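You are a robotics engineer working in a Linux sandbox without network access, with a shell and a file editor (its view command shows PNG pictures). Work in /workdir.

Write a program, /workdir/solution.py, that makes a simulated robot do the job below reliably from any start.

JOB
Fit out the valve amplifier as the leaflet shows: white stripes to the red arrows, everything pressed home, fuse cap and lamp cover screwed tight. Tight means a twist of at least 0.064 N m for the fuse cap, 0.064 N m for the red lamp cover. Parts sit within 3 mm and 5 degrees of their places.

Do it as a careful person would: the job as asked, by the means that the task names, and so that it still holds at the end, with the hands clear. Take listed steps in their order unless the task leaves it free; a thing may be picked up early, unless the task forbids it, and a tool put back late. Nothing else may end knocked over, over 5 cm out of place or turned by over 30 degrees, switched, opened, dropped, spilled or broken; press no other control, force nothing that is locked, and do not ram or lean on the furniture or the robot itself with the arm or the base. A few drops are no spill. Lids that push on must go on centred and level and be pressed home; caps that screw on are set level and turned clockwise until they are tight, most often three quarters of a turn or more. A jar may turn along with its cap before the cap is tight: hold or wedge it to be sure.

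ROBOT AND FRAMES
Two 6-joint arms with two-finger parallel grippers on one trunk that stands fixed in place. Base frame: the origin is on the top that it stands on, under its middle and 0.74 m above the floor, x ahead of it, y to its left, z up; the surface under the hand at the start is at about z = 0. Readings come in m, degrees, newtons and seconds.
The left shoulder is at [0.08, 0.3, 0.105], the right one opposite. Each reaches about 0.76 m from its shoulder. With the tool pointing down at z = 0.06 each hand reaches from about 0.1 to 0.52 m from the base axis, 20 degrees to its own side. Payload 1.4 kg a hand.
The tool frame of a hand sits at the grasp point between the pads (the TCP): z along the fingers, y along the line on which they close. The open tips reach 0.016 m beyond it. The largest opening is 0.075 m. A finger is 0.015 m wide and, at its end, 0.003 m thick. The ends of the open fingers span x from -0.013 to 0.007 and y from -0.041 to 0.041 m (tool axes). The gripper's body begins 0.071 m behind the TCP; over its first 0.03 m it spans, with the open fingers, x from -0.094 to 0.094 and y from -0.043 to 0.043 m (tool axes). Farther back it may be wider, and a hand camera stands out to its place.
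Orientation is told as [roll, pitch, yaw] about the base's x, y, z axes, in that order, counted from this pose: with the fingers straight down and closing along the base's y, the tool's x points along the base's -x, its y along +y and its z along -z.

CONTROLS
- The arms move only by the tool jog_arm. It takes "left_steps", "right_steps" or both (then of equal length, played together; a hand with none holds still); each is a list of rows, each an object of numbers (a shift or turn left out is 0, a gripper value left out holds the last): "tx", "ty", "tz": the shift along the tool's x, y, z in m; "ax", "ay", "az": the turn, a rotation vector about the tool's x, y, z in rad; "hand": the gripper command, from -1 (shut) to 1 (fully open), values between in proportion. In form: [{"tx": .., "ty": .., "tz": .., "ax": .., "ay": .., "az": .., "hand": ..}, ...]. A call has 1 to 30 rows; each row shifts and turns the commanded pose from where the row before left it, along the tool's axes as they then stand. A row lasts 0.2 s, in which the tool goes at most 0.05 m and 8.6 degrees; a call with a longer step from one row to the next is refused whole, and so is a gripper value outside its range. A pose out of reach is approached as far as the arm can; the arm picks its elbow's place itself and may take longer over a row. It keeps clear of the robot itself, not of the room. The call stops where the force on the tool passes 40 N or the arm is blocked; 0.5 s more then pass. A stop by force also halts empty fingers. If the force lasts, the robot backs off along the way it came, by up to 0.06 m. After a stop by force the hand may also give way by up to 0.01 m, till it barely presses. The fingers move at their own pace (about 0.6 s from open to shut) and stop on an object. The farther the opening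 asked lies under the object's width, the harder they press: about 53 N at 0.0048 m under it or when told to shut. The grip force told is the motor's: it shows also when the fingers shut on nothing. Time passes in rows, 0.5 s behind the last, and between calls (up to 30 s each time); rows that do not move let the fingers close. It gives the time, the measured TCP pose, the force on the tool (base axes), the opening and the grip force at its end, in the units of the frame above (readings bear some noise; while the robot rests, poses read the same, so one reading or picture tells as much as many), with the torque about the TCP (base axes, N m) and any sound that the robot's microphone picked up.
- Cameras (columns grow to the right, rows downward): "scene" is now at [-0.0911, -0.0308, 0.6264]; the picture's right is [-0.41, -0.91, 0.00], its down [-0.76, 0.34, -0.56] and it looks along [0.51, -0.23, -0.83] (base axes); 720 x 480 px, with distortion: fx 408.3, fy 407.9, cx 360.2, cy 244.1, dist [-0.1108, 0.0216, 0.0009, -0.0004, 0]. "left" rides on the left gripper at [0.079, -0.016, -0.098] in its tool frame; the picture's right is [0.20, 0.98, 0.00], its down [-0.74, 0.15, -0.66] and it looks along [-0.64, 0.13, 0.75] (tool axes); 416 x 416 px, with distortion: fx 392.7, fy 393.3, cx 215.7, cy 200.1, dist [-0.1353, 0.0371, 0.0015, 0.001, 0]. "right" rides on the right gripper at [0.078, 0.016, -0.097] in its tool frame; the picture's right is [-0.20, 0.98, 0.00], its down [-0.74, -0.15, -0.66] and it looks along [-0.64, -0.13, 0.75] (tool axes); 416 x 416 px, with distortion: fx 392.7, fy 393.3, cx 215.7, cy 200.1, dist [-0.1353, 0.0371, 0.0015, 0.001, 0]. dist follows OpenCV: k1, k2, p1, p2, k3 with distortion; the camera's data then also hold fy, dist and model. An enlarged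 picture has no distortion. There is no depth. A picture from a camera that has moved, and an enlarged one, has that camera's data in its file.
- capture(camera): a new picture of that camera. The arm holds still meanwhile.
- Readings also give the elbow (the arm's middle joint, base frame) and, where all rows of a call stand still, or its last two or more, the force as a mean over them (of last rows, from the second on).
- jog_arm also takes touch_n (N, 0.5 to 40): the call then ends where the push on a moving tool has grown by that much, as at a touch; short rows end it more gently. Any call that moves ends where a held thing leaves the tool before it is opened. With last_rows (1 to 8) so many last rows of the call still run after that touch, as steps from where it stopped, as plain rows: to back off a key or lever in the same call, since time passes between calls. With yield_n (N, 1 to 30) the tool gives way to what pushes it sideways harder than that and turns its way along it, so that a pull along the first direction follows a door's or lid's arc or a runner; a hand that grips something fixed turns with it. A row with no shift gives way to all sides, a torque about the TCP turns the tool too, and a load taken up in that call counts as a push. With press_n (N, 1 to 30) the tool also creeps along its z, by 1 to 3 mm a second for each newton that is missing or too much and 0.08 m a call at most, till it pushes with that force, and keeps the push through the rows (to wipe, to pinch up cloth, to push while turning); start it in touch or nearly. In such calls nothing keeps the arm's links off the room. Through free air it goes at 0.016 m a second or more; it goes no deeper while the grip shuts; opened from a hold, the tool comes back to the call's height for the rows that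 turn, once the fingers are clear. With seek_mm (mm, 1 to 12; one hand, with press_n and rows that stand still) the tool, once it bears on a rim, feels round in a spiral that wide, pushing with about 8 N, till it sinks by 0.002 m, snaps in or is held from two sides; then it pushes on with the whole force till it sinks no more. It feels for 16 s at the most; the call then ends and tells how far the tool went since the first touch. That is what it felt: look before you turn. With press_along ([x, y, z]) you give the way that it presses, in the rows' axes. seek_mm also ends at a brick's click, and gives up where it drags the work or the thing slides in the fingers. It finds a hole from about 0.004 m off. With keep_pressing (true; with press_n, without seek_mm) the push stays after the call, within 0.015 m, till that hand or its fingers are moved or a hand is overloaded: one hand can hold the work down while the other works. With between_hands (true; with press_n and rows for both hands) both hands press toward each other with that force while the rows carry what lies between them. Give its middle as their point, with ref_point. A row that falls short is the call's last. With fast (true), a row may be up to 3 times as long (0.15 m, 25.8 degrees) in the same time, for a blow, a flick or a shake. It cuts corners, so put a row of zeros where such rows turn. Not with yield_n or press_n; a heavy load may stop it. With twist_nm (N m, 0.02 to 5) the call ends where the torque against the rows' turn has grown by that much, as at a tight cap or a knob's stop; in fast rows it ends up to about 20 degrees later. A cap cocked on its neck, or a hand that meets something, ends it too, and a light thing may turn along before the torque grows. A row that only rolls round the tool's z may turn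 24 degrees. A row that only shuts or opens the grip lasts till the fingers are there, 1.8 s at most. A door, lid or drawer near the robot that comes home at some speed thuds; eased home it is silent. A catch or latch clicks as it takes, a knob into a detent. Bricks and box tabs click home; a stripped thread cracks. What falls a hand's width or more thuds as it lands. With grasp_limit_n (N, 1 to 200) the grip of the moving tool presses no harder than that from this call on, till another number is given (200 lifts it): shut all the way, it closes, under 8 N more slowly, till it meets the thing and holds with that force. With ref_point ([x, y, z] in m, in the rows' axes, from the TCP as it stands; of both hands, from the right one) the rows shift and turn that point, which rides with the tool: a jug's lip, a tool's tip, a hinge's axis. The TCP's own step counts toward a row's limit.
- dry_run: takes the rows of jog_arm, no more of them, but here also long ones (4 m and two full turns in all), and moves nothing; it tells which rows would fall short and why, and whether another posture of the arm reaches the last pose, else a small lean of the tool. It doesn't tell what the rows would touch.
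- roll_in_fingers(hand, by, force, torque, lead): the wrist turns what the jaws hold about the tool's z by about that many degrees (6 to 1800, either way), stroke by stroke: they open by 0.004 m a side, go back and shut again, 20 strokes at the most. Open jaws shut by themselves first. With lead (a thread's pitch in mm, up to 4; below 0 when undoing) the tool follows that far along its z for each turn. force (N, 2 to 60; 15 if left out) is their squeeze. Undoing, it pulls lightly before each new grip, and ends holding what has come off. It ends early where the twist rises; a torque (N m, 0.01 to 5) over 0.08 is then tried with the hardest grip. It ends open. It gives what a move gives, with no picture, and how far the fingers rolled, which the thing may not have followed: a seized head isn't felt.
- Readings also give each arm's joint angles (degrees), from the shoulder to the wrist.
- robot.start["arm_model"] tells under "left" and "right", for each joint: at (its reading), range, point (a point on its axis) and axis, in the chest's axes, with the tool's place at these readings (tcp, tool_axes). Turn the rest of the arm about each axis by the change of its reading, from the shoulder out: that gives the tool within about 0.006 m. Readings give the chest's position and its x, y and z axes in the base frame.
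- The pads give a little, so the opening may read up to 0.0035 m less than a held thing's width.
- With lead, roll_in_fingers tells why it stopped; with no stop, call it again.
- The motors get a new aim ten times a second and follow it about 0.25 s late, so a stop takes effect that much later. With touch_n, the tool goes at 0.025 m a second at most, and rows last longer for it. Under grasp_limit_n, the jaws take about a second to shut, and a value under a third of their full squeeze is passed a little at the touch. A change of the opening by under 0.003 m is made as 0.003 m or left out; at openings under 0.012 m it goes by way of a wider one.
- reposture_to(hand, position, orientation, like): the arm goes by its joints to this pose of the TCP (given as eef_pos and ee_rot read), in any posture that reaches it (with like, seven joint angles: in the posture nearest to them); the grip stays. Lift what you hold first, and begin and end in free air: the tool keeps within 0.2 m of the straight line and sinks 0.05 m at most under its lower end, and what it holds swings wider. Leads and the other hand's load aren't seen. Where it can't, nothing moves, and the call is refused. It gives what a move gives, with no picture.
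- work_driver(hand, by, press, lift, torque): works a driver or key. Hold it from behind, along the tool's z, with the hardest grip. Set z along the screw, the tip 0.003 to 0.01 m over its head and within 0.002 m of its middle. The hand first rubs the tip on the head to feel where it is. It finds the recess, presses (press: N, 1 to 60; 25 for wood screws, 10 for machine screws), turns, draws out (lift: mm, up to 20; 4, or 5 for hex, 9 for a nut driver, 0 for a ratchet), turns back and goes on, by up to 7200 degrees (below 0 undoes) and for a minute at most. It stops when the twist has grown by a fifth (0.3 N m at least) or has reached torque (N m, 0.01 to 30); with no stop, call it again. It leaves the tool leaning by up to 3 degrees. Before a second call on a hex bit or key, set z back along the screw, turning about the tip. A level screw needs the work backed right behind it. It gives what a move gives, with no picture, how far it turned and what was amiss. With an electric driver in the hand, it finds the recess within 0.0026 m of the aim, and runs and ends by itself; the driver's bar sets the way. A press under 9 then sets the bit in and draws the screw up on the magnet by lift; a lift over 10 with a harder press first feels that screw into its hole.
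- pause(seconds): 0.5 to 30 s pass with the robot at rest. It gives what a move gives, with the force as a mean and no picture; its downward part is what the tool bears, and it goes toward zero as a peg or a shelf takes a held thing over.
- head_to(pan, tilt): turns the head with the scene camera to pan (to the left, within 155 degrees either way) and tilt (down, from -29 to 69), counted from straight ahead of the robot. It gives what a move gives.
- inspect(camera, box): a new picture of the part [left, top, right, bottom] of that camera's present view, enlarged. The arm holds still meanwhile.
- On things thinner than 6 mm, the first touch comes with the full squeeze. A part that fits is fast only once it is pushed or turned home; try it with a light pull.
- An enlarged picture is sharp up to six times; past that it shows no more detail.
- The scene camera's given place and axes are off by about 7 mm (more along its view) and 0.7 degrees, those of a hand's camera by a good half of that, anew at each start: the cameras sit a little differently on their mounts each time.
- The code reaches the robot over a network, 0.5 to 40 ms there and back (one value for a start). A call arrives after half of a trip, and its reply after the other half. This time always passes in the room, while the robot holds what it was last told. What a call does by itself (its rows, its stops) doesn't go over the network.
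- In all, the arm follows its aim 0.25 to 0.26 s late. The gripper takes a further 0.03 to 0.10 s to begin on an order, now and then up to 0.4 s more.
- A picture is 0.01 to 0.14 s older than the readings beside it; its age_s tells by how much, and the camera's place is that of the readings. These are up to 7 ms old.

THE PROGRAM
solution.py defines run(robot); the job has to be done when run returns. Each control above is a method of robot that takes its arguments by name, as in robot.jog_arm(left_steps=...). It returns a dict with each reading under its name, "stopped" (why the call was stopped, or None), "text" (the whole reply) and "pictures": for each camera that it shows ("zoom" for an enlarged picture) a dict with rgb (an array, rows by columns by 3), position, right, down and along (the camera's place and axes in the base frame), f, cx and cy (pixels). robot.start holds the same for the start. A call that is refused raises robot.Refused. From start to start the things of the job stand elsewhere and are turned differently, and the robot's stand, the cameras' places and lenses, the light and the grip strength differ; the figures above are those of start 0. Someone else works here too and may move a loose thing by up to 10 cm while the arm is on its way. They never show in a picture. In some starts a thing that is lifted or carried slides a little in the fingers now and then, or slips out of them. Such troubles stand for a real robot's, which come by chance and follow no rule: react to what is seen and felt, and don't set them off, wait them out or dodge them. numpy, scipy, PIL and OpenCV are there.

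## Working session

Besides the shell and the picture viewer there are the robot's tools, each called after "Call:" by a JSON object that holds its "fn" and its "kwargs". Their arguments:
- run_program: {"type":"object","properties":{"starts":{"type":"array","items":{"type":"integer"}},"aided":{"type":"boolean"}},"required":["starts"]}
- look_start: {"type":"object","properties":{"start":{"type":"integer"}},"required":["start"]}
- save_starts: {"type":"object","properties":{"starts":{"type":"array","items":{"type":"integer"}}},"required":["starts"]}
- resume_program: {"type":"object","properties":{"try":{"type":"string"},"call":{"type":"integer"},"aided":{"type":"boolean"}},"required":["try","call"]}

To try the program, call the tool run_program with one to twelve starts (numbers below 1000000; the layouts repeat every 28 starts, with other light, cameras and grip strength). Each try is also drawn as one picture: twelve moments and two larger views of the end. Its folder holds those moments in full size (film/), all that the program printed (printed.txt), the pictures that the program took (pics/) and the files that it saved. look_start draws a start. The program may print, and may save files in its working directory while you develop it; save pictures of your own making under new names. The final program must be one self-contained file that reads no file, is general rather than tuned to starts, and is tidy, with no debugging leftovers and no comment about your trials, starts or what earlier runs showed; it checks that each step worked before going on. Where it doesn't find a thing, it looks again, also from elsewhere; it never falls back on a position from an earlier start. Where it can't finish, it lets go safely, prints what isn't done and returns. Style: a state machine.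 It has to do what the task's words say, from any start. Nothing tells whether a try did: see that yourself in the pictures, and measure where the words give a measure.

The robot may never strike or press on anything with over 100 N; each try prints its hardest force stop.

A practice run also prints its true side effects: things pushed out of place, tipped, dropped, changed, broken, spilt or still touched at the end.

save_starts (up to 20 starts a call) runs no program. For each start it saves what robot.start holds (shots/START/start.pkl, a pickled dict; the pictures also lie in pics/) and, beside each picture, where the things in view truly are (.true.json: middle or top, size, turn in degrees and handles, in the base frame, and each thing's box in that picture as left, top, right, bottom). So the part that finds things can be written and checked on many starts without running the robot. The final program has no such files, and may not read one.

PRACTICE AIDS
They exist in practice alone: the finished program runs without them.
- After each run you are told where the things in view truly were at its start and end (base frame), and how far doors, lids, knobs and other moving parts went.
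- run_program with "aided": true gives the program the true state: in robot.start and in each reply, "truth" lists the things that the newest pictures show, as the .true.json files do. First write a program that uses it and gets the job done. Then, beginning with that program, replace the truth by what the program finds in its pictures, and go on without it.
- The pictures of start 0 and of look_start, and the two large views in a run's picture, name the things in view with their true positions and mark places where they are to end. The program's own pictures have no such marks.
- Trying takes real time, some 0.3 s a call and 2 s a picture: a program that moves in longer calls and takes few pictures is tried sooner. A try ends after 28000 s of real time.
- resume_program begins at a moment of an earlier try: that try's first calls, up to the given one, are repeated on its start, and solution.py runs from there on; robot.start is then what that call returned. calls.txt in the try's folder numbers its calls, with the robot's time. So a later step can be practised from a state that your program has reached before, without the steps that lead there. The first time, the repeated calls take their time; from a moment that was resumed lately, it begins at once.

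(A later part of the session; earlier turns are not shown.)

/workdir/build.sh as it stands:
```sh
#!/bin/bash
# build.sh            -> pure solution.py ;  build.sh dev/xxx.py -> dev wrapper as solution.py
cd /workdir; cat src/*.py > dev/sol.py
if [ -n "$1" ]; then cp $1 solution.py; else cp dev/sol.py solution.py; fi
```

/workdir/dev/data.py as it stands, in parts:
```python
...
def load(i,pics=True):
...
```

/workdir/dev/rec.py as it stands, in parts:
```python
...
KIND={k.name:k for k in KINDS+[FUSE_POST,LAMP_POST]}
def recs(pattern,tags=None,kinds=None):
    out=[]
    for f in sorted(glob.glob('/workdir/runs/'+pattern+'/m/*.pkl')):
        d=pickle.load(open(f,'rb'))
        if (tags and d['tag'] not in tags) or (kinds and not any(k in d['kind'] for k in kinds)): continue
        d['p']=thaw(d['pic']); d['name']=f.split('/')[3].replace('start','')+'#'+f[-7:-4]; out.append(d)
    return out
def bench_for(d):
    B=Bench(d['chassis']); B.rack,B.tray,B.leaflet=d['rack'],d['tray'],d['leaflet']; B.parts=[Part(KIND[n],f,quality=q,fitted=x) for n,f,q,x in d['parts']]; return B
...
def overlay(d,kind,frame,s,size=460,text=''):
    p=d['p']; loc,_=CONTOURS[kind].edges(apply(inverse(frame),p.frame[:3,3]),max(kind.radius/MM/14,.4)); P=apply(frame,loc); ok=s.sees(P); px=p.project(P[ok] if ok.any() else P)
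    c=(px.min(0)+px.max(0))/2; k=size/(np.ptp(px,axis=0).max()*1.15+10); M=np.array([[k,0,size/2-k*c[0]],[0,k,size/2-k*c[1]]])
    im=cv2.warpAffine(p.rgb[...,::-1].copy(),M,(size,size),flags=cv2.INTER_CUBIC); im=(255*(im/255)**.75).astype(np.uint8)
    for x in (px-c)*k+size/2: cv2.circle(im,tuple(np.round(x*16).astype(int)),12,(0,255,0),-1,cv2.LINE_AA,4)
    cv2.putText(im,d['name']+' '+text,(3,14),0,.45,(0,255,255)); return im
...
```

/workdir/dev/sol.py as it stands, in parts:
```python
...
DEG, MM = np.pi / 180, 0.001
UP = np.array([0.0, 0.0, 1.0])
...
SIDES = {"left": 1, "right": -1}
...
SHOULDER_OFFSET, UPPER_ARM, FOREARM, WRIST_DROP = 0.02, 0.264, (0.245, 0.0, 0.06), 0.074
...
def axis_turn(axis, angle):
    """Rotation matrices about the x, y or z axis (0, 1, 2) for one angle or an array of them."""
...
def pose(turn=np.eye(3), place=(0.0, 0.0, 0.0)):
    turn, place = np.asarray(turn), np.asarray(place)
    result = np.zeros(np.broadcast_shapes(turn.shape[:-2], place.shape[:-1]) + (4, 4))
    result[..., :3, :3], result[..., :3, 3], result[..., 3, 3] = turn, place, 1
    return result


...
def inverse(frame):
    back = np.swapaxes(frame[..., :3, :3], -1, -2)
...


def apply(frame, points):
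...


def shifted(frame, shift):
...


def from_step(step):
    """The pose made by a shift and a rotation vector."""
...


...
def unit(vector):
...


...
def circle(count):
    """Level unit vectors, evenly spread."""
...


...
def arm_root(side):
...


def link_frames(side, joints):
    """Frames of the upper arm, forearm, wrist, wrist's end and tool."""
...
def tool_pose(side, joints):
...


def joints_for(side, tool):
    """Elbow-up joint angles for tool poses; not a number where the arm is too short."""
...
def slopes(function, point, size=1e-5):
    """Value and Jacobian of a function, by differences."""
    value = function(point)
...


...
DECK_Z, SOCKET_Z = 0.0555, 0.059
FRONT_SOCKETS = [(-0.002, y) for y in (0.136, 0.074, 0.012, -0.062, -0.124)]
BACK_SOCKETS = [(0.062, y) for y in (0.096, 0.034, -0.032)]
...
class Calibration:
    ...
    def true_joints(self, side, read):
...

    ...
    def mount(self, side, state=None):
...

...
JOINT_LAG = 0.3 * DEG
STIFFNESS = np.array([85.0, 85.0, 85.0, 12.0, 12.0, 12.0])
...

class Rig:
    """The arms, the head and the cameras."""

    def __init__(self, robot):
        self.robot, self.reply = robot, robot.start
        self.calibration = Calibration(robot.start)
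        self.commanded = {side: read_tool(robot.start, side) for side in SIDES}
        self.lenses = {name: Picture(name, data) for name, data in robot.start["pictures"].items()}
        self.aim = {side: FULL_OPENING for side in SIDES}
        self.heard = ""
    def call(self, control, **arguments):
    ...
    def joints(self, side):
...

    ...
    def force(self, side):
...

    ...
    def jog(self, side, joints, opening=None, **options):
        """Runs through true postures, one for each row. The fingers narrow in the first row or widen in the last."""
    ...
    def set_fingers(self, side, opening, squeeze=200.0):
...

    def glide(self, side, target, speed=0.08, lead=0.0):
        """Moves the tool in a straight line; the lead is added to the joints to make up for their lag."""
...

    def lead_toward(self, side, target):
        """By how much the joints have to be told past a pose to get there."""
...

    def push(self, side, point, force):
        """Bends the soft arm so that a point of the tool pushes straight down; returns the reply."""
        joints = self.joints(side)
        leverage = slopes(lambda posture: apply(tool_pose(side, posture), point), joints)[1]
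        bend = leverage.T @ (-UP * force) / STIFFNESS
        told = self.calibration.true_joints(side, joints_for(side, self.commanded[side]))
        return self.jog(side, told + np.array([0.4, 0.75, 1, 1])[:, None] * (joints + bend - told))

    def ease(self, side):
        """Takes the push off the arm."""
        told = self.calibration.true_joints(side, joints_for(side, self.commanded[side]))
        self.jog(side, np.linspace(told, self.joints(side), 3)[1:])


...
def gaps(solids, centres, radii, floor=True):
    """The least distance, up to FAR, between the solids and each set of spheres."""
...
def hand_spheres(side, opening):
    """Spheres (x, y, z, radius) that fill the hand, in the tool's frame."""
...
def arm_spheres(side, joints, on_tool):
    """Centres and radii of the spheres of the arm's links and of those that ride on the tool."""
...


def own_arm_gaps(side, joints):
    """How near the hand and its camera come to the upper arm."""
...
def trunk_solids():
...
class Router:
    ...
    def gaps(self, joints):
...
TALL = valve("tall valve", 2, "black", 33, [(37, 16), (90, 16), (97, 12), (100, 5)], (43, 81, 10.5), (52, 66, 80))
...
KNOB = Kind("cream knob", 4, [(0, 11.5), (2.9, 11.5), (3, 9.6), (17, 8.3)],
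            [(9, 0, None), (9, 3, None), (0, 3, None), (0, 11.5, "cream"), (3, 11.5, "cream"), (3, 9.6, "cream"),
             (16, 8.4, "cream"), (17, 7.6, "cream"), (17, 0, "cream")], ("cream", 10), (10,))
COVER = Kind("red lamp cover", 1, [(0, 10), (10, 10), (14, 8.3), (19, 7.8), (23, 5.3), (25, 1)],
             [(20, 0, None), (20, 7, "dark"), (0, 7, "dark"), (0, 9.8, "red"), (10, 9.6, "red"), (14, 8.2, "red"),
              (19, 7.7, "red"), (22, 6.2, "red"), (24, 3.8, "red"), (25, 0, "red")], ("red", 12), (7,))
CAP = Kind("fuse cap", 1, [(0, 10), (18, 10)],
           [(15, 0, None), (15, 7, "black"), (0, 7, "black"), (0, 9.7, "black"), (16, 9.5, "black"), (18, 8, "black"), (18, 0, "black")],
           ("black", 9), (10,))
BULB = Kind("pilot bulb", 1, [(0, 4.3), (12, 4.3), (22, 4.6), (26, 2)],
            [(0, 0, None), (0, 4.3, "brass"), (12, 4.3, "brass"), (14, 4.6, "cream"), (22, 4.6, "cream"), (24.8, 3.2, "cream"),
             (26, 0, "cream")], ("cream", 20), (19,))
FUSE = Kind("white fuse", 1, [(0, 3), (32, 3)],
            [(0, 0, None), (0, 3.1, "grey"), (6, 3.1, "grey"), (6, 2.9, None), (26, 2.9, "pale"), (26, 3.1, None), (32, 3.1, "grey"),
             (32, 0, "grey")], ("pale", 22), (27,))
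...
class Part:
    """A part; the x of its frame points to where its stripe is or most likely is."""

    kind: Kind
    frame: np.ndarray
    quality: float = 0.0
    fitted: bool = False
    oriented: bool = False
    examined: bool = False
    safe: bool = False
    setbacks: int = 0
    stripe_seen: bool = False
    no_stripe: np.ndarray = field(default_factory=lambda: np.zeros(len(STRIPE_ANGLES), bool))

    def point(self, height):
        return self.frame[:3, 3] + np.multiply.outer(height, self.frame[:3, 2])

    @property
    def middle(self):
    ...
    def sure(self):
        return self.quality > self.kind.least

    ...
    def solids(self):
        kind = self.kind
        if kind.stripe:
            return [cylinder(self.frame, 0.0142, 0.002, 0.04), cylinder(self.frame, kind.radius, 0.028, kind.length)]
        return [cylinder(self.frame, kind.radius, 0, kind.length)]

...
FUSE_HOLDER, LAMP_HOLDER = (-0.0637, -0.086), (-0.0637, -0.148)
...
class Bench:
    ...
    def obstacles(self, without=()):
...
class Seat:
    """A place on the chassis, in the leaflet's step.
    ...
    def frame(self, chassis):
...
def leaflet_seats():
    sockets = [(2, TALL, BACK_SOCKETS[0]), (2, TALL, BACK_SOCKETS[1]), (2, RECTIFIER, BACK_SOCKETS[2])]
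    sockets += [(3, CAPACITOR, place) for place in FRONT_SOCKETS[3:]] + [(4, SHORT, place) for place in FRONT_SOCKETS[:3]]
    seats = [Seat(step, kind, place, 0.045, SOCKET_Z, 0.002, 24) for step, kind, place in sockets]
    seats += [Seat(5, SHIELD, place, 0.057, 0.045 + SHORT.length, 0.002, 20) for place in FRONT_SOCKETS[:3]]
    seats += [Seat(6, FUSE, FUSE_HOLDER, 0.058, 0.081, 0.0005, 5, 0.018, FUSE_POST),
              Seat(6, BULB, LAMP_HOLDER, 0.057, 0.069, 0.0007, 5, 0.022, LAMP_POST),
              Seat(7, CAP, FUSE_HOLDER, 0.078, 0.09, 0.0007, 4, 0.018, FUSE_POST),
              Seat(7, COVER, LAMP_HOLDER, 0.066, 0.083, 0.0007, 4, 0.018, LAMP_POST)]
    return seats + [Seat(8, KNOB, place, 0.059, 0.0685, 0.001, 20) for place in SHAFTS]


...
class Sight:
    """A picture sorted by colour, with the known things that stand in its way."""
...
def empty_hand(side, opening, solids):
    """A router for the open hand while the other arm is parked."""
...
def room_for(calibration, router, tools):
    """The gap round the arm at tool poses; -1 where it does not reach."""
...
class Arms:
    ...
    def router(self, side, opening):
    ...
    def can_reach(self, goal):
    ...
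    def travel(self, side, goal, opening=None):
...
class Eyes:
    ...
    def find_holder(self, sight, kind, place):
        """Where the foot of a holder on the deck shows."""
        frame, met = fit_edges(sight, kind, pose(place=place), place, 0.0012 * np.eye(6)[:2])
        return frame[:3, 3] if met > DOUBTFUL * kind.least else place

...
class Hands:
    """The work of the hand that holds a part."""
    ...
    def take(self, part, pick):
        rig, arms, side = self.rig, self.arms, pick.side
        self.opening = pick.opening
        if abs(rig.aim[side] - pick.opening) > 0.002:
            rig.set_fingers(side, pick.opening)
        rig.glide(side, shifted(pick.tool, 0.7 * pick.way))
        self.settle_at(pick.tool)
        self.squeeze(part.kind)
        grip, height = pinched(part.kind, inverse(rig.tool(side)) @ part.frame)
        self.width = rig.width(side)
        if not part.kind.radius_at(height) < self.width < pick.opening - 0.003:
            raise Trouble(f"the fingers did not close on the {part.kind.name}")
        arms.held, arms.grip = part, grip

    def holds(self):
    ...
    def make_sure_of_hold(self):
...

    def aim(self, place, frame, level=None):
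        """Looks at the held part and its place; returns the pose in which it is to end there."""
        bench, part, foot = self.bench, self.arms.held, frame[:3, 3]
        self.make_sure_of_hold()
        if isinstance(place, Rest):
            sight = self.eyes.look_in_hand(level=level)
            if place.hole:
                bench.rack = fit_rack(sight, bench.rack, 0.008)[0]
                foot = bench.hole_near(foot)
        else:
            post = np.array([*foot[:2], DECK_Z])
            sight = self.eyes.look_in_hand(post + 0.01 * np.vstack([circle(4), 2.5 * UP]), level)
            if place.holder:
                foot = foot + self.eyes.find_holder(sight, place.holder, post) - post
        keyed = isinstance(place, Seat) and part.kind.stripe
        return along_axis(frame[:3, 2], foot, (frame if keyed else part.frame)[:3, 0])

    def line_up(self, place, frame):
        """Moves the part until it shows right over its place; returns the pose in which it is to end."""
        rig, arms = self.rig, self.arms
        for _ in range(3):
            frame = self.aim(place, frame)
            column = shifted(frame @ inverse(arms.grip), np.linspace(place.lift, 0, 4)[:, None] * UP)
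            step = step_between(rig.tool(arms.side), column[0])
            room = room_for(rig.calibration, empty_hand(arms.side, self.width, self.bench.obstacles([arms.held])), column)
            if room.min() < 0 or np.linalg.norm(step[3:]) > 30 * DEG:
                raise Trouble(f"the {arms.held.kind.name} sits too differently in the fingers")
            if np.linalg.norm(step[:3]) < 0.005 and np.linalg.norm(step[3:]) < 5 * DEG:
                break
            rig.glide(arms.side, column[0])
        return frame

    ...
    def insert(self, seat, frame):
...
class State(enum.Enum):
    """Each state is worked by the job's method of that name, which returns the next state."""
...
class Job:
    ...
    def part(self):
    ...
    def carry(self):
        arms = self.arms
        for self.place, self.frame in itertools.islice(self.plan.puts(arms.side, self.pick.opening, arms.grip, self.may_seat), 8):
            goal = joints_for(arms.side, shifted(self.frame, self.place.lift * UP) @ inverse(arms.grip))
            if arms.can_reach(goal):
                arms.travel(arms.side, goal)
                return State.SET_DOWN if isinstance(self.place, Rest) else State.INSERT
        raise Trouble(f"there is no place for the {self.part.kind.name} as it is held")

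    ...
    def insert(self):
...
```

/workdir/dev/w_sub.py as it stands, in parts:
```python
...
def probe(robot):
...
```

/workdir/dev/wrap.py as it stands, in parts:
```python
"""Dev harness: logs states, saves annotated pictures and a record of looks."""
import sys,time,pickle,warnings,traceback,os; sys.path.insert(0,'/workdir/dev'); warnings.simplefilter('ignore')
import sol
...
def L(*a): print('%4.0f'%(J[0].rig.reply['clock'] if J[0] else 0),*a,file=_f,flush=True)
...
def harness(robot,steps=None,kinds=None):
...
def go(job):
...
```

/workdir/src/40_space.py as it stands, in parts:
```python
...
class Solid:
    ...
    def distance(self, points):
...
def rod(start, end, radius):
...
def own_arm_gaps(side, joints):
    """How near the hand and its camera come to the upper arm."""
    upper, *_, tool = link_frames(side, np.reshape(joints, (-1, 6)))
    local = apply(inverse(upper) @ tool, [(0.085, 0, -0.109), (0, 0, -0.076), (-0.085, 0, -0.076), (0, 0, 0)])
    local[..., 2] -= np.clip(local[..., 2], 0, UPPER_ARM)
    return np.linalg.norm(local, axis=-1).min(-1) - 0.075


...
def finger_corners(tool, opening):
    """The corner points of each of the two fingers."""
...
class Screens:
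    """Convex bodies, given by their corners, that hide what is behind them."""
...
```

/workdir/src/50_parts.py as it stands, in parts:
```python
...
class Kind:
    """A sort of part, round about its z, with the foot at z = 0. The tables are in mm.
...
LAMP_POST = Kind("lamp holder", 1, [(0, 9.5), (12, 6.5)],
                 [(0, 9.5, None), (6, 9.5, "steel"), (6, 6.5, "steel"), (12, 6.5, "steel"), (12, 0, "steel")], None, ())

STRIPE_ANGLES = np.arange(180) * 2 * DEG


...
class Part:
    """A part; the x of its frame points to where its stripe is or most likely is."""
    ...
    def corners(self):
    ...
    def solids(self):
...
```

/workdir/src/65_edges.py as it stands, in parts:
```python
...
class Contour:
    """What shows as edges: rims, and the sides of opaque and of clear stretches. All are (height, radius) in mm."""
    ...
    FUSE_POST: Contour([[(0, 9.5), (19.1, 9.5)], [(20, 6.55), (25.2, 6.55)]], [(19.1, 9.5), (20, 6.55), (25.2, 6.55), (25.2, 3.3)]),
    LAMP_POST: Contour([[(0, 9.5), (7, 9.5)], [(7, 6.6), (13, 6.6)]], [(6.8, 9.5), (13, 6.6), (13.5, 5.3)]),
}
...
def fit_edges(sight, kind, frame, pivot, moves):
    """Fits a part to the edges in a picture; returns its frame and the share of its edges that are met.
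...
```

```bash
cd /workdir; cat > /tmp/w/p1.py <<'E'
import sys; sys.path.insert(0,'/workdir/dev')
from sol import *
import pickle
np.set_printoptions(precision=0,suppress=True,linewidth=200)
o=pickle.load(open('/workdir/runs/020_start1/probe.pkl','rb'))
rows=[]
for q,t in o:
    c,r=arm_spheres('right',q,hand_spheres('right',.075))
    own=own_arm_gaps('right',q)[0]; g=[gaps([s],c,r,False)[0] for s in trunk_solids()]
    bad='body' in t; other=('fall short' in t) and not bad
    rows.append((bad,other,own*1000,np.array(g)*1000,q/DEG,t))
for b,ot,own,g,q,t in sorted(rows,key=lambda r:-r[2]):
    if b: print('own %.0f'%own,g,q,t[27:45],t[t.find('short by'):][:32])
ok=np.array([r[2] for r in rows if not r[0] and not r[1]]); print(np.percentile(ok,[0,5,10,25,50]))
E
python3 /tmp/w/p1.py
```

```text
own 301 [60. 60. 43. 17. 32. 60. 60.] [ 84.  43.  74.  31. 122.  63.] : row 5 (row 5: th short by 0.041 m and 4.0 degrees
own 141 [60. 60. 40. 60. 60. 60. 60.] [109. -49. 135.  42.  49. -77.] : row 3, 4, 5 (row short by 0.015 m and 3.0 degrees
own 136 [60. 16. 11. 60. 60. 60. 60.] [ 97. -28. 123.  69.  67.  76.] : row 3, 4, 5 (row short by 0.027 m and 4.0 degrees
own 111 [60. 60. 26. 60. 60. 60. 60.] [105. -16.  78.  86.  33. -43.] : row 3, 4, 5 (row short by 0.018 m and 3.0 degrees
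own 105 [37. 13. 17. 60. 60. 60. 60.] [ 87.  -9. 127.  69.  78.  73.] : row 4, 5 (row 4: short by 0.051 m and 8.0 degrees
own 98 [60. 34. 26. 60. 60. 60. 60.] [ 99. -27. 122.  75.  63. 113.] : row 3, 4, 5 (row short by 0.018 m and 2.0 degrees
own 97 [55. 17. 17. 60. 60. 60. 60.] [ 88. -30. 143.  49.  72.  72.] : row 4, 5 (row 4: short by 0.053 m and 8.0 degrees
own 96 [60.  6.  8. 60. 60. 60. 60.] [ 95. -30. 141.  41.  37. -66.] : row 3, 4, 5 (row short by 0.016 m and 3.0 degrees
own 90 [12. 18. 48. 60. 60. 60. 36.] [ 67. -31. 158.  31.  65.  88.] : row 5 (row 5: th short by 0.005 m and 0.0 degrees
own 86 [43. 30. 33. 60. 60. 60. 41.] [ 98. -30. 157.  33.  55.  93.] : row 3, 4, 5 (row short by 0.05 m and 6.0 degrees;
own 84 [49. 28. 19. 60. 60. 60. 59.] [110. -30. 151.  28.  54. -57.] : row 3, 4, 5 (row short by 0.048 m and 8.0 degrees
own 83 [54. 17. 17. 60. 60. 60. 50.] [108. -26. 152.  38.  75.  68.] : row 3, 4, 5 (row short by 0.079 m and 12.0 degree
own 75 [44. 40. 38. 60. 60. 50. 37.] [ 61.  16. 134.  73.  64.  55.] : row 5 (row 5: th short by 0.019 m and 4.0 degrees
own 73 [56. 60. 60. 60. 60. 46. 50.] [ 46.  10. 137.  72.  59.  57.] : row 5 (row 5: th short by 0.003 m and 1.0 degrees
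own 68 [60. 49.  9. 60. 60. 60. 60.] [105. -29. 127.  39.  35.  10.] : row 2, 3, 4, 5 ( short by 0.004 m and 1.0 degrees
own 68 [60. 60. 60. 60. 60. 46. 15.] [-105.   -4.  140.   70.   49. -113.] : row 5 (row 5: th short by 0.014 m and 3.0 degrees
own 68 [60. 60. 60. 60. 60. 34. 21.] [ 69. -43. 164.  32. 110. -92.] : row 5 (row 5: th short by 0.007 m and 1.0 degrees
own 65 [60. 60. 60. 60. 60. 41. 11.] [-108.    6.  145.   59.  123.  -53.] : row 5 (row 5: th short by 0.004 m and 1.0 degrees
own 65 [60. 60. 60. 60. 60. 52. 28.] [ -55.  -20.  155.   40.  118. -107.] : row 5 (row 5: th short by 0.019 m and 0.0 degrees
own 64 [60.  2.  2. 60. 60. 41. 60.] [101. -18. 139.  70.  66.  58.] : row 3, 4 (row 3: short by 0.094 m and 14.0 degree
own 60 [ 5. 11.  9. 60. 60. 60. 50.] [ 76. -15. 141.  47.  41. -59.] : row 5 (row 5: th short by 0.025 m and 2.0 degrees
own 60 [60. 60. 60. 60. 60. 47. 27.] [ 66. -12. 137.  64.  90.  53.] : row 5 (row 5: th short by 0.012 m and 1.0 degrees
own 59 [60. 60. 60. 60. 60. 43. 12.] [-78. -22. 143.  59.  80. -77.] : row 5 (row 5: th short by 0.01 m and 1.0 degrees;
own 50 [60. 60. 60. 60. 60. 50. 60.] [109. -46. 156.  44.  58. 107.] : row 3, 4, 5 (row short by 0.081 m and 12.0 degree
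own 47 [60. 60. 60. 60. 60. 31. 37.] [ 27. -40. 160.  46.  35. -88.] : row 5 (row 5: th short by 0.01 m and 0.0 degrees;
own 46 [60. 60. 60. 60. 60. 40. 50.] [ -76.   -9.  132.   81.   68. -105.] : row 5 (row 5: th short by 0.015 m and 2.0 degrees
own 45 [60. 60. 60. 60. 60. 22. 28.] [ 98. -47. 161.  49.  32. -98.] : row 3, 4, 5 (row short by 0.075 m and 9.0 degrees
own 44 [60. 60. 60. 60. 60. 47. 15.] [-47.  11. 130.  80. 121.  72.] : row 5 (row 5: th short by 0.021 m and 4.0 degrees
own 43 [60. 60. 60. 60. 60. 25.  6.] [ 56. -34. 150.  60.  99.  99.] : row 5 (row 5: th short by 0.013 m and 0.0 degrees
own 42 [60. 60. 60. 60. 60. 32. 38.] [-101.  -23.  139.   66.   94.  -45.] : row 5 (row 5: th short by 0.006 m and 1.0 degrees
own 38 [60. 24. 23. 60. 60. 14. 16.] [ 99. -21. 146.  67.  88. -89.] : row 4, 5 (row 4: short by 0.022 m and 4.0 degrees
own 37 [60. 60. 60. 60. 60. 24. 60.] [  70.  -20.  144.   64.   99. -109.] : row 5 (row 5: th short by 0.004 m and 0.0 degrees
own 37 [60. 60. 60. 60. 60.  6.  5.] [  98.  -33.  171.   40.  139. -105.] : row 4, 5 (row 4: short by 0.013 m and 2.0 degrees
own 35 [60. 60. 60. 60. 60.  8. 60.] [-49. -15. 147.  72.  60.  57.] : row 5 (row 5: th short by 0.015 m and 2.0 degrees
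own 35 [60. 60. 60. 60. 60. 23. 60.] [-73. -40. 147.  68. 125. -73.] : row 5 (row 5: th short by 0.003 m and 0.0 degrees
own 34 [60. 60. 60. 60. 60. 17. 37.] [-44. -31. 146.  66. 110. -55.] : row 5 (row 5: th short by 0.019 m and 1.0 degrees
own 34 [60. 60. 60. 60. 60. 11. 24.] [-95. -45. 164.  48. 137. -59.] : row 5 (row 5: th short by 0.017 m and 1.0 degrees
own 34 [60. 60. 60. 60. 60. 10. 27.] [ -35.  -32.  148.   67.   76. -105.] : row 5 (row 5: th short by 0.022 m and 1.0 degrees
own 33 [45. 53. 60. 60. 60. 51. 15.] [ 47.   5. 145.  60.  40.  31.] : row 5 (row 5: th short by 0.006 m and 1.0 degrees
own 33 [60. 60. 60. 60. 60. 15. 53.] [-33.  -4. 139.  75.  75.  48.] : row 5 (row 5: th short by 0.007 m and 1.0 degrees
own 33 [60. 60. 60. 60. 60. 22. 34.] [-54. -44. 154.  58. 107. -87.] : row 5 (row 5: th short by 0.013 m and 0.0 degrees
own 32 [60. 60. 60. 60. 60. 23. 60.] [ -47.  -40.  146.   64.  103. -107.] : row 5 (row 5: th short by 0.008 m and 0.0 degrees
own 31 [60. 60. 60. 60. 60. 17. 20.] [-44. -28. 150.  61. 112. -55.] : row 5 (row 5: th short by 0.027 m and 1.0 degrees
own 31 [60. 60. 60. 60. 60. 13. 60.] [-79. -13. 143.  81.  50.  57.] : row 5 (row 5: th short by 0.007 m and 1.0 degrees
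own 31 [60. 60. 60. 60. 60. 18. 16.] [-84. -33. 155.  56.  38. -78.] : row 4, 5 (row 4: short by 0.009 m and 1.0 degrees
own 31 [60. 60. 60. 60. 60.  4. 60.] [ 99. -42. 141.  71.  82.  53.] : row 5 (row 5: th short by 0.007 m and 1.0 degrees
own 31 [60. 60. 60. 60. 60. 27. 31.] [-59. -37. 154.  46.  43. -62.] : row 5 (row 5: th short by 0.019 m and 1.0 degrees
own 30 [60. 60. 60. 60. 60. 26. 60.] [ -5. -34. 149.  59.  66. -69.] : row 5 (row 5: th short by 0.003 m and 0.0 degrees
own 30 [60. 60. 60. 60. 60.  5. 46.] [-73.  -6. 152.  75.  42.  42.] : row 5 (row 5: th short by 0.022 m and 4.0 degrees
own 28 [60. 60. 60. 60. 60. 17. 60.] [-46.  -1. 136.  84.  71.  49.] : row 5 (row 5: th short by 0.003 m and 1.0 degrees
own 28 [60. 60. 60. 60. 60. 14. 60.] [-40. -27. 141.  85. 135. -66.] : row 5 (row 5: th short by 0.005 m and 1.0 degrees
own 27 [60. 60. 60. 60. 60. 10. 42.] [ 70.  14. 138.  84.  64.  34.] : row 5 (row 5: th short by 0.022 m and 5.0 degrees
own 27 [60. 60. 60. 60. 60. 12. 44.] [-105.  -39.  156.   64.   52.   57.] : row 5 (row 5: th short by 0.019 m and 3.0 degrees
own 27 [60. 60. 60. 60. 60. 10. 60.] [-11. -41. 145.  67.  72.  44.] : row 5 (row 5: th short by 0.015 m and 0.0 degrees
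own 27 [40. 25. 33. 60. 60. 49. 50.] [ 91. -27. 158.  25.  44.  36.] : row 3, 4, 5 (row short by 0.089 m and 11.0 degree
own 25 [60. 60. 60. 60. 60. 14. 60.] [  82.  -45.  145.   74.   49. -102.] : row 5 (row 5: th short by 0.015 m and 1.0 degrees
own 25 [60. 60. 60. 60. 60. 14. 60.] [-55. -31. 153.  61.  57.  88.] : row 5 (row 5: th short by 0.015 m and 1.0 degrees
own 25 [60. 60. 60. 60. 60. 11. 45.] [ 32. -48. 160.  60. 126. -65.] : row 5 (row 5: th short by 0.03 m and 0.0 degrees;
own 24 [60. 33. 30. 60. 60.  7. 60.] [ 84.  -4. 138.  81. 110. -44.] : row 5 (row 5: th short by 0.015 m and 4.0 degrees
own 24 [60. 60. 60. 60. 60.  1. 60.] [-71. -36. 147.  79. 127. -33.] : row 5 (row 5: th short by 0.013 m and 1.0 degrees
own 23 [60. 60. 60. 60. 60.  3. 35.] [-15. -22. 145.  71. 100. -97.] : row 5 (row 5: th short by 0.026 m and 2.0 degrees
own 23 [60. 60. 60. 60. 60. 27. 60.] [-23.  -2. 144.  74.  46.  92.] : row 5 (row 5: th short by 0.004 m and 1.0 degrees
own 22 [60. 60. 60. 60. 60.  7. 36.] [-41. -21. 142.  70.  91.  54.] : row 5 (row 5: th short by 0.02 m and 2.0 degrees;
own 22 [60. 60. 60. 60. 60. 24. 41.] [-52. -25. 144.  68. 127.  74.] : row 5 (row 5: th short by 0.013 m and 1.0 degrees
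own 21 [60. 60. 60. 60. 60.  2. 59.] [ 48. -25. 143.  82. 127. 115.] : row 5 (row 5: th short by 0.023 m and 2.0 degrees
own 20 [60. 60. 60. 60. 60. 14. 45.] [-105.  -48.  156.   60.  115.  -57.] : row 5 (row 5: th short by 0.012 m and 1.0 degrees
[20. 26. 32. 44. 58.]
```

```bash
cd /workdir; cat >> /tmp/w/p1.py <<'E'
print('-----')
from scipy.optimize import differential_evolution
Q=np.array([q for q,t in o]); bad=np.array([r[0] for r in rows]); other=np.array([r[1] for r in rows])
last=np.array(['row 5 (row 5' in r[5] or 'row 4, 5' in r[5] for r in rows])
use=(~other)&(~bad|last)&(Q[:,0]<60*DEG)
Q,bad=Q[use],bad[use]; print(len(Q),bad.sum())
tool=tool_pose('right',Q); root=arm_root('right')
def feat(p):
    a=apply(tool,[(p[0],p[1],p[2]),(p[3],0,p[4]),(-.044,0,p[5])])-root
    a[...,2]-=np.clip(a[...,2],-.1,p[6])
    d=np.linalg.norm(a,axis=-1)-np.array([0,p[7],p[8]])
    return d.min(1)
def cost(p):
    f=feat(p); thr=np.sort(f[bad])[-2]; return ((f<=thr)&~bad).sum()+20*(f[bad].max()-thr)
r=differential_evolution(cost,[(0,.12),(-.03,.03),(-.15,-.05),(-.1,.02),(-.08,.02),(-.15,-.04),(-.05,.1),(-.05,.05),(-.05,.05)],seed=1,maxiter=150,tol=1e-4)
f=feat(r.x); print(r.x*1000,r.fun,np.sort(f[bad])[::-1][:12]*1000, np.percentile(f[~bad],[0,1,5,10,25])*1000)
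for name,g in (('cyl',5),('plate',6)):
    G=np.array([r[3][g] for r in rows])[use]
    print(name,[(a,int(((G>=a)&(G<a+10)&bad).sum()),int(((G>=a)&(G<a+10)&~bad).sum())) for a in range(0,61,10)])
E
python3 /tmp/w/p1.py | sed -n '/-----/,$p'
```

```text
-----
558 38
[ 12.  11. -80. -22. -65. -75. -38.  23.  18.] 44.140847358040766 [146. 139. 139. 138. 138. 138. 137. 136. 135. 131. 129. 128.] [101. 116. 130. 140. 161.]
cyl [(0, 7, 1), (10, 13, 15), (20, 8, 20), (30, 2, 45), (40, 6, 56), (50, 2, 72), (60, 0, 311)]
plate [(0, 1, 0), (10, 7, 1), (20, 3, 4), (30, 7, 11), (40, 7, 8), (50, 2, 18), (60, 11, 478)]
```

```bash
cd /workdir; cp -r src bak/src_1030; rm -f /tmp/a.png; python3 mont.py /tmp/a.png 3 0.6 runs/020_start0/m/0{33,52,53,55}.jpg runs/020_start8/m/00{2,3}.jpg
```

```text
(no output)
```

View /tmp/a.png

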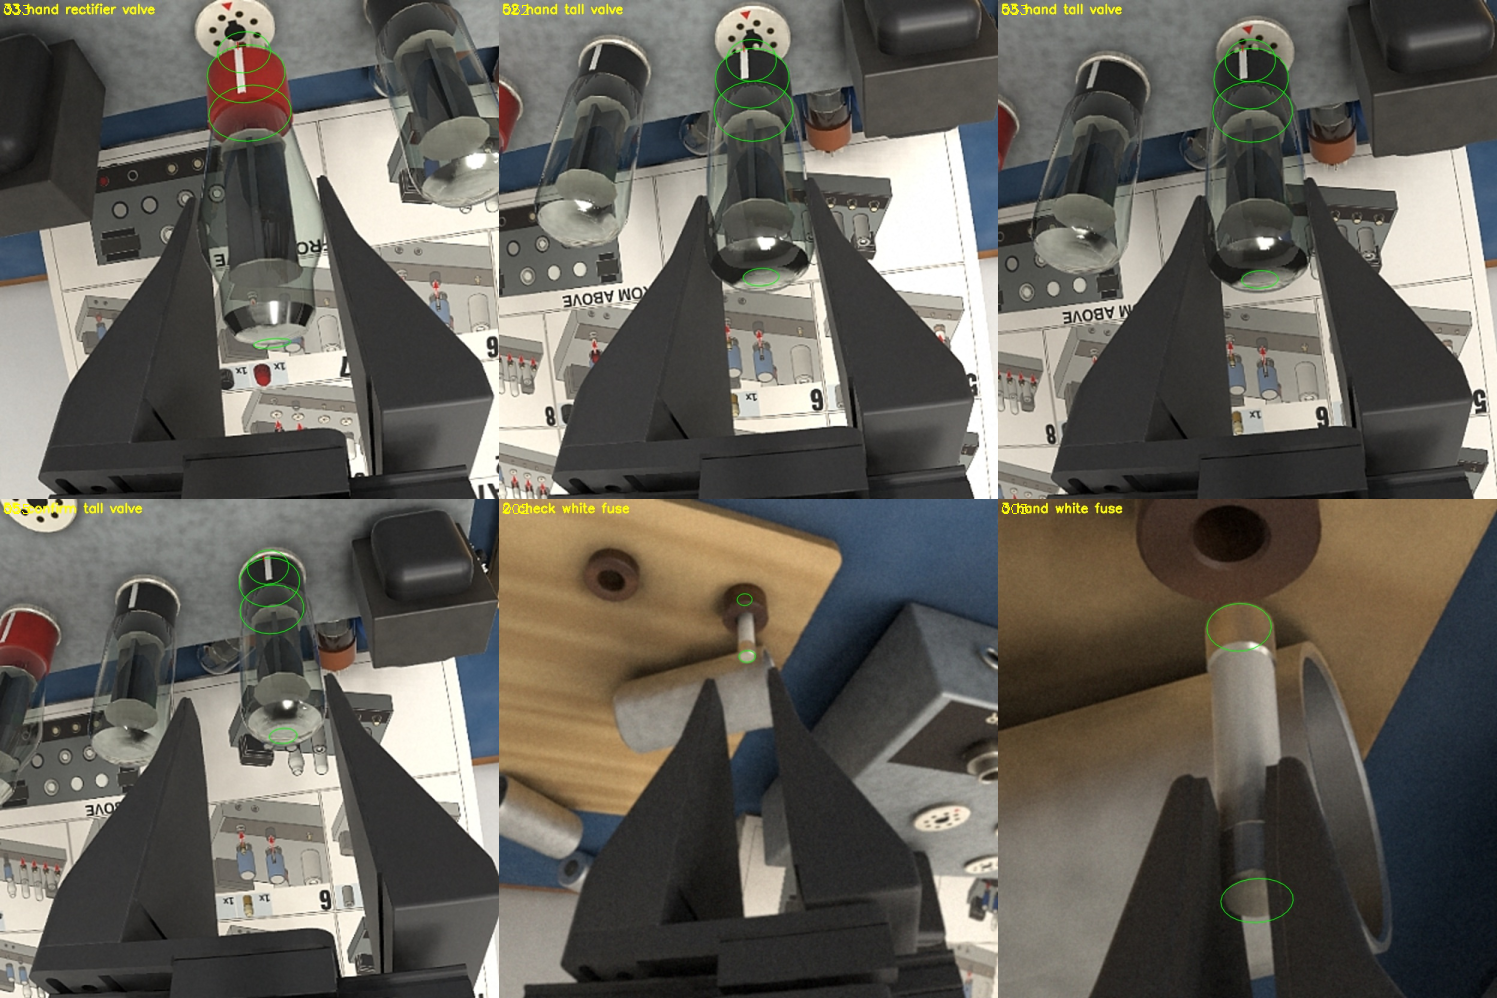

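```bash
cd /workdir
python3 - <<'E'
import re
def sub(f,a,b,n=1):
    s=open(f).read(); assert s.count(a)>=1,(f,a); open(f,'w').write(s.replace(a,b) if n==0 else s.replace(a,b,n))
sub('src/40_space.py','''    """How near the hand and its camera come to the upper arm."""
    upper, *_, tool = link_frames(side, np.reshape(joints, (-1, 6)))
    local = apply(inverse(upper) @ tool, [(0.085, 0, -0.109), (0, 0, -0.076), (-0.085, 0, -0.076), (0, 0, 0)])
    local[..., 2] -= np.clip(local[..., 2], 0, UPPER_ARM)
    return np.linalg.norm(local, axis=-1).min(-1) - 0.075
''','''    """How far the hand is from where the robot would stop it: near the upper arm, an arm's foot or the head's mast."""
    upper, *_, tool = link_frames(side, np.reshape(joints, (-1, 6)))
    local = apply(inverse(upper) @ tool, [(0.085, 0, -0.109), (0, 0, -0.076), (-0.085, 0, -0.076), (0, 0, 0)])
    local[..., 2] -= np.clip(local[..., 2], 0, UPPER_ARM)
    palm = apply(tool, [(0.012, 0, -0.08)])[:, 0]
    posts = [rod(arm_root(arm) * (1, 1, 0), arm_root(arm) * (1, 1, 0.65), 0.001) for arm in SIDES] + [rod((0, 0, 0), (-0.05, 0, 0.5), 0.001)]
    return np.minimum(np.linalg.norm(local, axis=-1).min(-1) - 0.092, np.min([post.distance(palm) for post in posts], 0) - 0.138)
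''')
sub('src/50_parts.py','''
STRIPE_ANGLES =''','''SOCKET = Kind("valve socket", 8, [(0, 15.8), (3.5, 15.8)], [], None, ())
SHAFT = Kind("knob shaft", 4, [(0, 5.5), (13, 3)], [], None, ())

STRIPE_ANGLES =''')
sub('src/65_edges.py','''    LAMP_POST: Contour(''','''    SOCKET: Contour([[(0, 15.8), (3.5, 15.8)]], [(3.5, 15.8), (3.5, 4.2)]),
    SHAFT: Contour([[(2, 3), (13, 3)]], [(2, 3), (13, 3)]),
    LAMP_POST: Contour(''')
E
./build.sh dev/w_sub.py; cat > /tmp/w/h1.py <<'E'
import sys; sys.path.insert(0,'/workdir/dev')
from rec import *
np.set_printoptions(precision=1,suppress=True,linewidth=200)
ims=[]
for d in recs('0[12][089]*',['hand']):
    B=bench_for(d); k=KIND[d['kind']]; foot=d['frame'][:3,3]
    S=apply(B.chassis,[(x,y,DECK_Z) for x,y in FRONT_SOCKETS+BACK_SOCKETS]); p=S[np.argmin(np.linalg.norm(S-foot,axis=1))]
    if np.linalg.norm(p-foot)>.03: continue
    held=Part(k,d['frame']); s=Sight(d['p'],d['gains'],Screens([c for sd in SIDES for c in finger_corners(tool_pose(sd,d['joints'][sd]),d['width'][sd])]+[x.corners() for x in held.solids()]))
    f,met=fit_edges(s,SOCKET,pose(place=p),p,.002*np.eye(6)[:2]); print(d['name'],'%.2f'%met,(f[:3,3]-p)*1000)
    ims.append(overlay(d,SOCKET,f,s,370))
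ims=ims[:12]
while len(ims)%4: ims.append(0*ims[0])
cv2.imwrite('/tmp/a.png',np.vstack([np.hstack(ims[i:i+4]) for i in range(0,len(ims),4)]))
E
rm /tmp/a.png; python3 /tmp/w/h1.py
```

```text
018_0#007 0.75 [-0.5 -0.   0. ]
018_0#008 0.86 [-0.5  0.2  0. ]
018_0#009 0.83 [-0.6  0.3  0. ]
020_0#027 0.69 [-1.3  2.3  0. ]
020_0#028 0.86 [-0.5 -0.   0. ]
020_0#033 0.47 [-0.7  1.6  0. ]
020_0#034 0.69 [-0.3  1.2  0. ]
020_0#035 0.70 [-0.2  1.2  0. ]
020_0#052 0.78 [-0.8  1.8  0. ]
020_0#053 0.83 [-1.5  1.9  0. ]
020_0#054 0.85 [-1.5  1.8  0. ]
```

View /tmp/a.png

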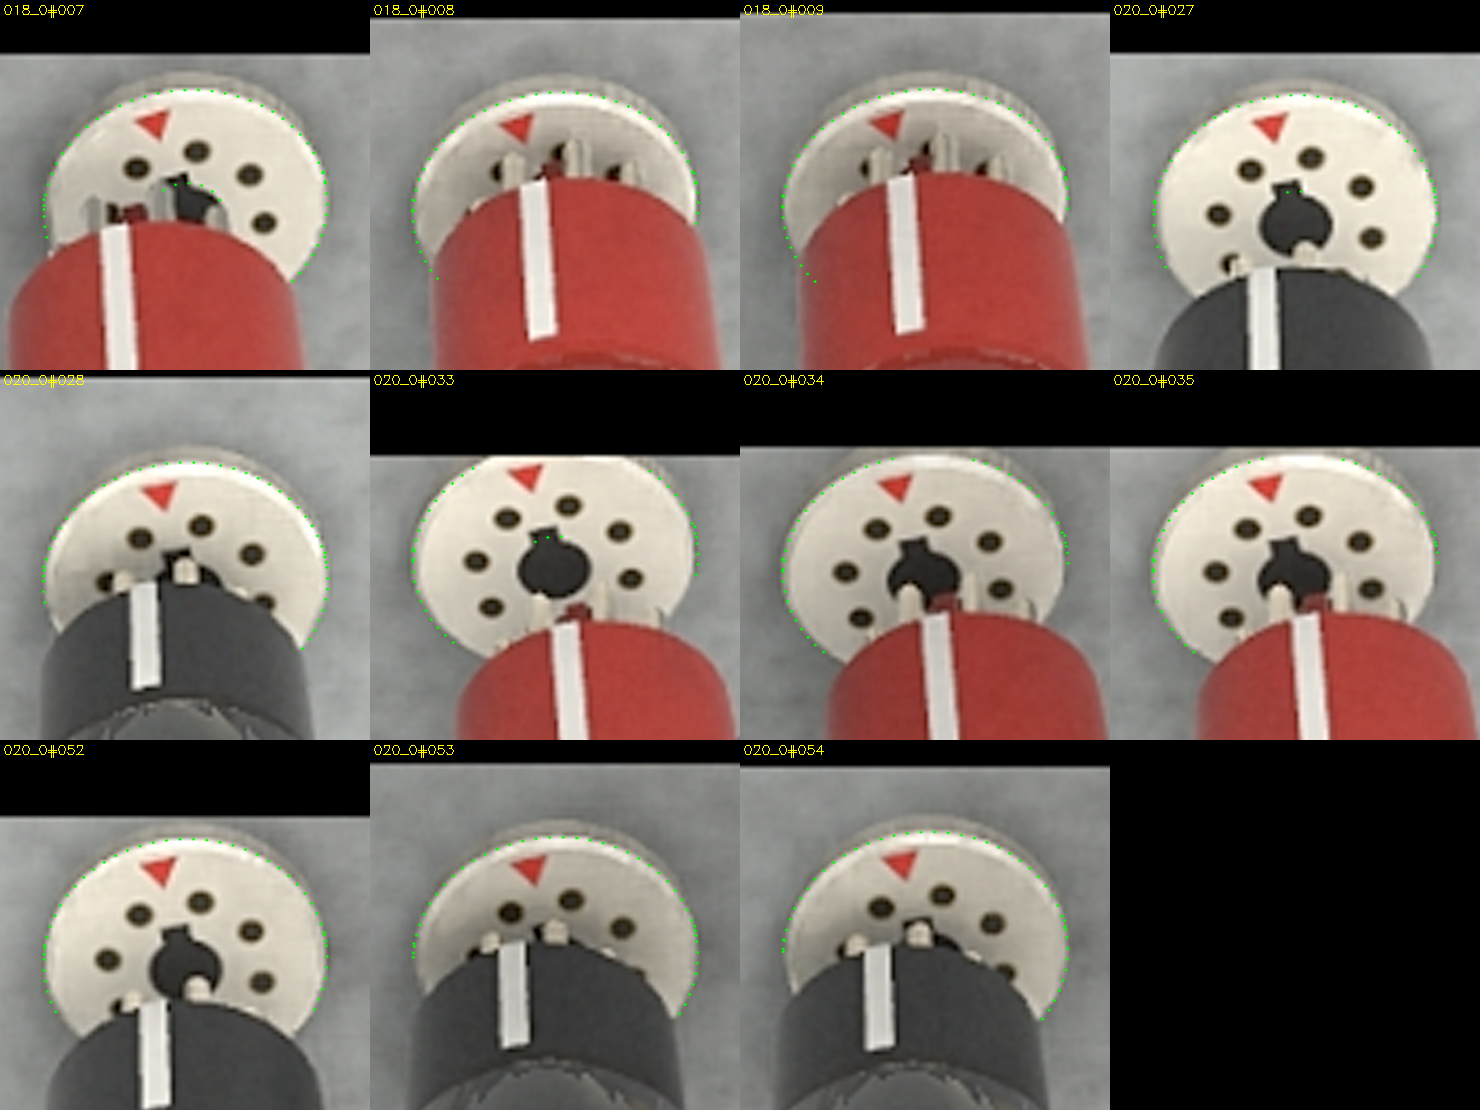

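```bash
cd /workdir; cat > /tmp/w/sub.py <<'E'
def sub(f,a,b,n=1):
    f='/workdir/src/'+f if '/' not in f else f
    s=open(f).read(); assert s.count(a)>=1,(f,a); assert n==0 or s.count(a)==1,('many',f,a); open(f,'w').write(s.replace(a,b))
def between(f,a,z,b):
    """replace from a up to (not including) z"""
    f='/workdir/src/'+f if '/' not in f else f
    s=open(f).read(); assert s.count(a)==1,(f,a,s.count(a)); i=s.index(a); j=s.index(z,i+1) if z else len(s); open(f,'w').write(s[:i]+b+s[j:])
E
python3 - <<'E'
import sys; sys.path.insert(0,'/tmp/w')
from sub import *
sub('65_edges.py','SOCKET: Contour([[(0, 15.8), (3.5, 15.8)]], [(3.5, 15.8), (3.5, 4.2)]),','SOCKET: Contour([[(0, 16.05), (3.5, 16.05)]], [(3.5, 16.05)]),')
sub('50_parts.py','[Seat(step, kind, place, 0.045, SOCKET_Z, 0.002, 24) for','[Seat(step, kind, place, 0.045, SOCKET_Z, 0.002, 26, holder=SOCKET) for')
sub('50_parts.py','Seat(6, FUSE, FUSE_HOLDER, 0.058,','Seat(6, FUSE, FUSE_HOLDER, 0.063,')
sub('50_parts.py','Seat(8, KNOB, place, 0.059, 0.0685, 0.001, 20)','Seat(8, KNOB, place, 0.059, 0.0685, 0.001, 20, holder=SHAFT)')
sub('50_parts.py','''    examined: bool = False
''','''    examined: bool = False
    handled: bool = False
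''')
sub('50_parts.py','return self.quality > self.kind.least','return self.handled or self.quality > self.kind.least')
sub('80_eyes.py','place, 0.0012 * np.eye(6)[:2])','place, 0.0018 * np.eye(6)[:2])')
sub('85_hands.py','''        arms.held, arms.grip = part, grip
''','''        arms.held, arms.grip, part.handled = part, grip, True
''')
between('30_rig.py','    def push(self, side, point, force):','    def ease(','''    def push(self, side, point, force):
        """Bends the soft arm so that a point of the tool pushes straight down; returns the reply."""
        told = self.calibration.true_joints(side, joints_for(side, self.commanded[side]))
        goal = bent(side, self.joints(side), point, -UP * force)
        return self.jog(side, told + np.array([0.4, 0.75, 1, 1])[:, None] * (goal - told))

''')
sub('30_rig.py','''class Rig:
''','''def bent(side, joints, point, force):
    """What the soft arm has to be told, so that in this posture a point of the tool exerts that force."""
    return joints + slopes(lambda posture: apply(tool_pose(side, posture), point), joints)[1].T @ force / STIFFNESS


class Rig:
''')
sub('70_plan.py','''        if kind.stripe:
            turn = abs''','''        foot = apply(inverse(np.array([tool @ self.calibration.mount(side) for side, _, tool in grasps])), [(0, 0, -self.seats[0].view)])[:, 0]
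        ways.cost += 6 * np.maximum(-foot[:, 1] / foot[:, 2] - 0.36, 0)[ways.grasp]
        if kind.stripe:
            turn = abs''')
sub('90_job.py','''            goal = joints_for(arms.side, shifted(self.frame, self.place.lift * UP) @ inverse(arms.grip))
            if arms.can_reach(goal):
                arms.travel(arms.side, goal)
                return State.SET_DOWN if isinstance(self.place, Rest) else State.INSERT
''','''            for tool in self.hands.lookouts(self.place, self.frame):
                if arms.can_reach(joints_for(arms.side, tool)):
                    arms.travel(arms.side, joints_for(arms.side, tool))
                    return State.SET_DOWN if isinstance(self.place, Rest) else State.INSERT
''')
sub('85_hands.py','''    def aim(self, place''','''    def lookouts(self, place, frame):
        """Tool poses from which to aim at a place: right over it, or first drawn back if the part would hide a hole."""
        arms, calibration = self.arms, self.rig.calibration
        over = shifted(frame, place.lift * UP) @ inverse(arms.grip)
        if isinstance(place, Rest) and place.hole and over[2, 0] > 0.3:
            tools = shifted(over, np.array([[0.0], [0.02]]) * UP - 0.042 * unit(over[:3, 0] * (1, 1, 0)))
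            yield from tools[room_for(calibration, arms.router(arms.side, self.width), tools) > 0.005][:1]
        yield over

    def aim(self, place''')
sub('85_hands.py','''            rig.glide(arms.side, column[0])
''','''            rig.glide(arms.side, column[0], lead=rig.lead_toward(arms.side, column[0]))
''')
E
cat > dev/w_slant.py <<'E'
import sys; sys.path.insert(0,'/workdir/dev')
from wrap import *
def trial(h,frame,rim,radius,way,tilt,back,fz,fu,ahead,cap=False):
    rig,arms=h.rig,h.arms; side=arms.side; foot=arms.grip[:3,3]
    def tool(share,along,z):
        turn=from_step(np.r_[0,0,0,share*tilt*np.cross(UP,way)*(-1 if cap else 1)])[:3,:3]
        return pose(turn@frame[:3,:3],np.r_[frame[:2,3],z]+along*way)@inverse(arms.grip)
    at=lambda:apply(rig.tool(side),foot)
    top=rim+.003+radius*np.sin(tilt)
    T=tool(1,-back,top)
    if room_for(rig.calibration,empty_hand(side,h.width,h.bench.obstacles([arms.held])),np.array([T,tool(1,ahead,rim-.003)])).min()<.002: return None
    J=joints_for(side,np.array([tool(.5,-back/2,top+.003),tool(1,-back,top+.005),T]))
    lead=JOINT_LAG*np.clip((J[2]-J[1])/(.3*DEG),-1,1)
    low=joints_for(side,tool(1,-back,rim-.001))
    rig.jog(side,[J[0],J[1],J[1],J[2]+lead,(J[2]+low)/2+lead,low+lead,bent(side,low,foot,-UP*fz*.5)+lead])
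    p0=at(); z=min(p0[2],rim+.002)-.001
    F=-UP*fz+way*fu
    rows=[bent(side,joints_for(side,tool(1,-back+s*(ahead+back),z)),foot,-UP*fz+s*way*fu) for s in (.25,.5,.75,1)]
    rig.jog(side,rows); p1=at()
    rows=[bent(side,joints_for(side,tool(s,ahead,z-.002*(1-s))),foot,F) for s in (.75,.5,.25,0,0)]
    rig.jog(side,rows); p2=at()
    rig.push(side,foot,4); p3=at()
    return p0,p1,p2,p3
def experiment(h,place,frame,rim,play):
    rig,arms=h.rig,h.arms; side=arms.side; kind=arms.held.kind; rng=np.random.default_rng(int(os.getcwd().split('start')[-1]))
    valve=bool(kind.stripe); radius=.01 if valve else kind.radius; centres=[]; t0=rig.reply['clock']
    err=.003 if valve else .0016; centre=frame[:3,3].copy(); k=0
    if not valve: rig.set_fingers(side,0.,200.)
    while rig.reply['clock']-t0<330:
        k+=1; T=rig.tool(side); fwd=unit(np.cross(UP,T[:3,1])); fwd*=np.sign(fwd@T[:3,0]); d=rng.integers(4); way=axis_turn(2,d*np.pi/2)@fwd
        tilt=rng.choice([6,10,15] if valve else [8,14,20])*DEG; fz=rng.choice([1.5,3]); fu=rng.choice([.5,2]); back=.005 if valve else .0022
        e=err*np.sqrt(rng.uniform(.15,1))*circle(36)[rng.integers(36)]*(len(centres)>0)
        if not centres: tilt=(10 if valve else 14)*DEG; e=rng.normal(size=3)*(1,1,0)*err*.1*min(k-1,6)
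        f=pose(frame[:3,:3],centre+e); r=trial(h,f,rim,radius,way,tilt,back,fz,fu,err*.7)
        if r is None: rig.call('pause',seconds=.5); continue
        ok=r[3][2]<min(r[0][2],rim+.001)-.0028 or r[3][2]<rim-.005
        v=np.cross(UP,way); loc=lambda p:np.array([(p-centre)@way,(p-centre)@v,p[2]-rim])*1000
        rig.ease(side); p=apply(rig.tool(side),arms.grip[:3,3])
        if ok: centres.append(p.copy())
        L('TRIAL %s d %d tilt %.0f fz %.1f fu %.1f e %.1f %.1f ok %d'%(kind.name[:5],d,tilt/DEG,fz,fu,e@way*1000,e@v*1000,ok),*[loc(x) for x in r],loc(p))
        if centres: centre[:2]=np.median(centres[-5:],0)[:2]
        rig.glide(side,shifted(rig.tool(side),(rim+.008-p[2])*UP),.05); h.make_sure_of_hold()
        if k%4==0:
            before=apply(rig.tool(side),arms.grip[:3,3]); g=h.aim(place,frame); L('    aim says',(g[:3,3]-centre)[:2]*1000)
    raise SystemExit
def run(robot):
    sol.MOST_SETBACKS=5; n=int(os.getcwd().split('start')[-1])
    steps,kinds={0:((2,),(TALL,)),2:((3,),None),8:((6,),(FUSE,)),24:((6,),(BULB,)),5:((4,),None),9:((5,),None),3:((8,),None),4:((7,),(CAP,)),6:((7,),(COVER,))}[n]
    if n in (0,2,8,24):
        old=Hands.feed_in
        Hands.feed_in=lambda h,place,*a:(experiment if isinstance(place,Rest) or not place.kind.stripe else old)(h,place,*a)
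    try: go(harness(robot,steps=steps,kinds=kinds))
    except SystemExit: L('done')
E
./build.sh dev/w_slant.py; cd dev; python3 -c "
import sol,numpy as np
print(sol.own_arm_gaps('right',sol.PARK), sol.own_arm_gaps('right',np.array([[0,-20,100,60,90,0],[0,25,76,80,90,0]])*sol.DEG))"
```

```text
[0.20890593] [0.08338369 0.0667643 ]
```

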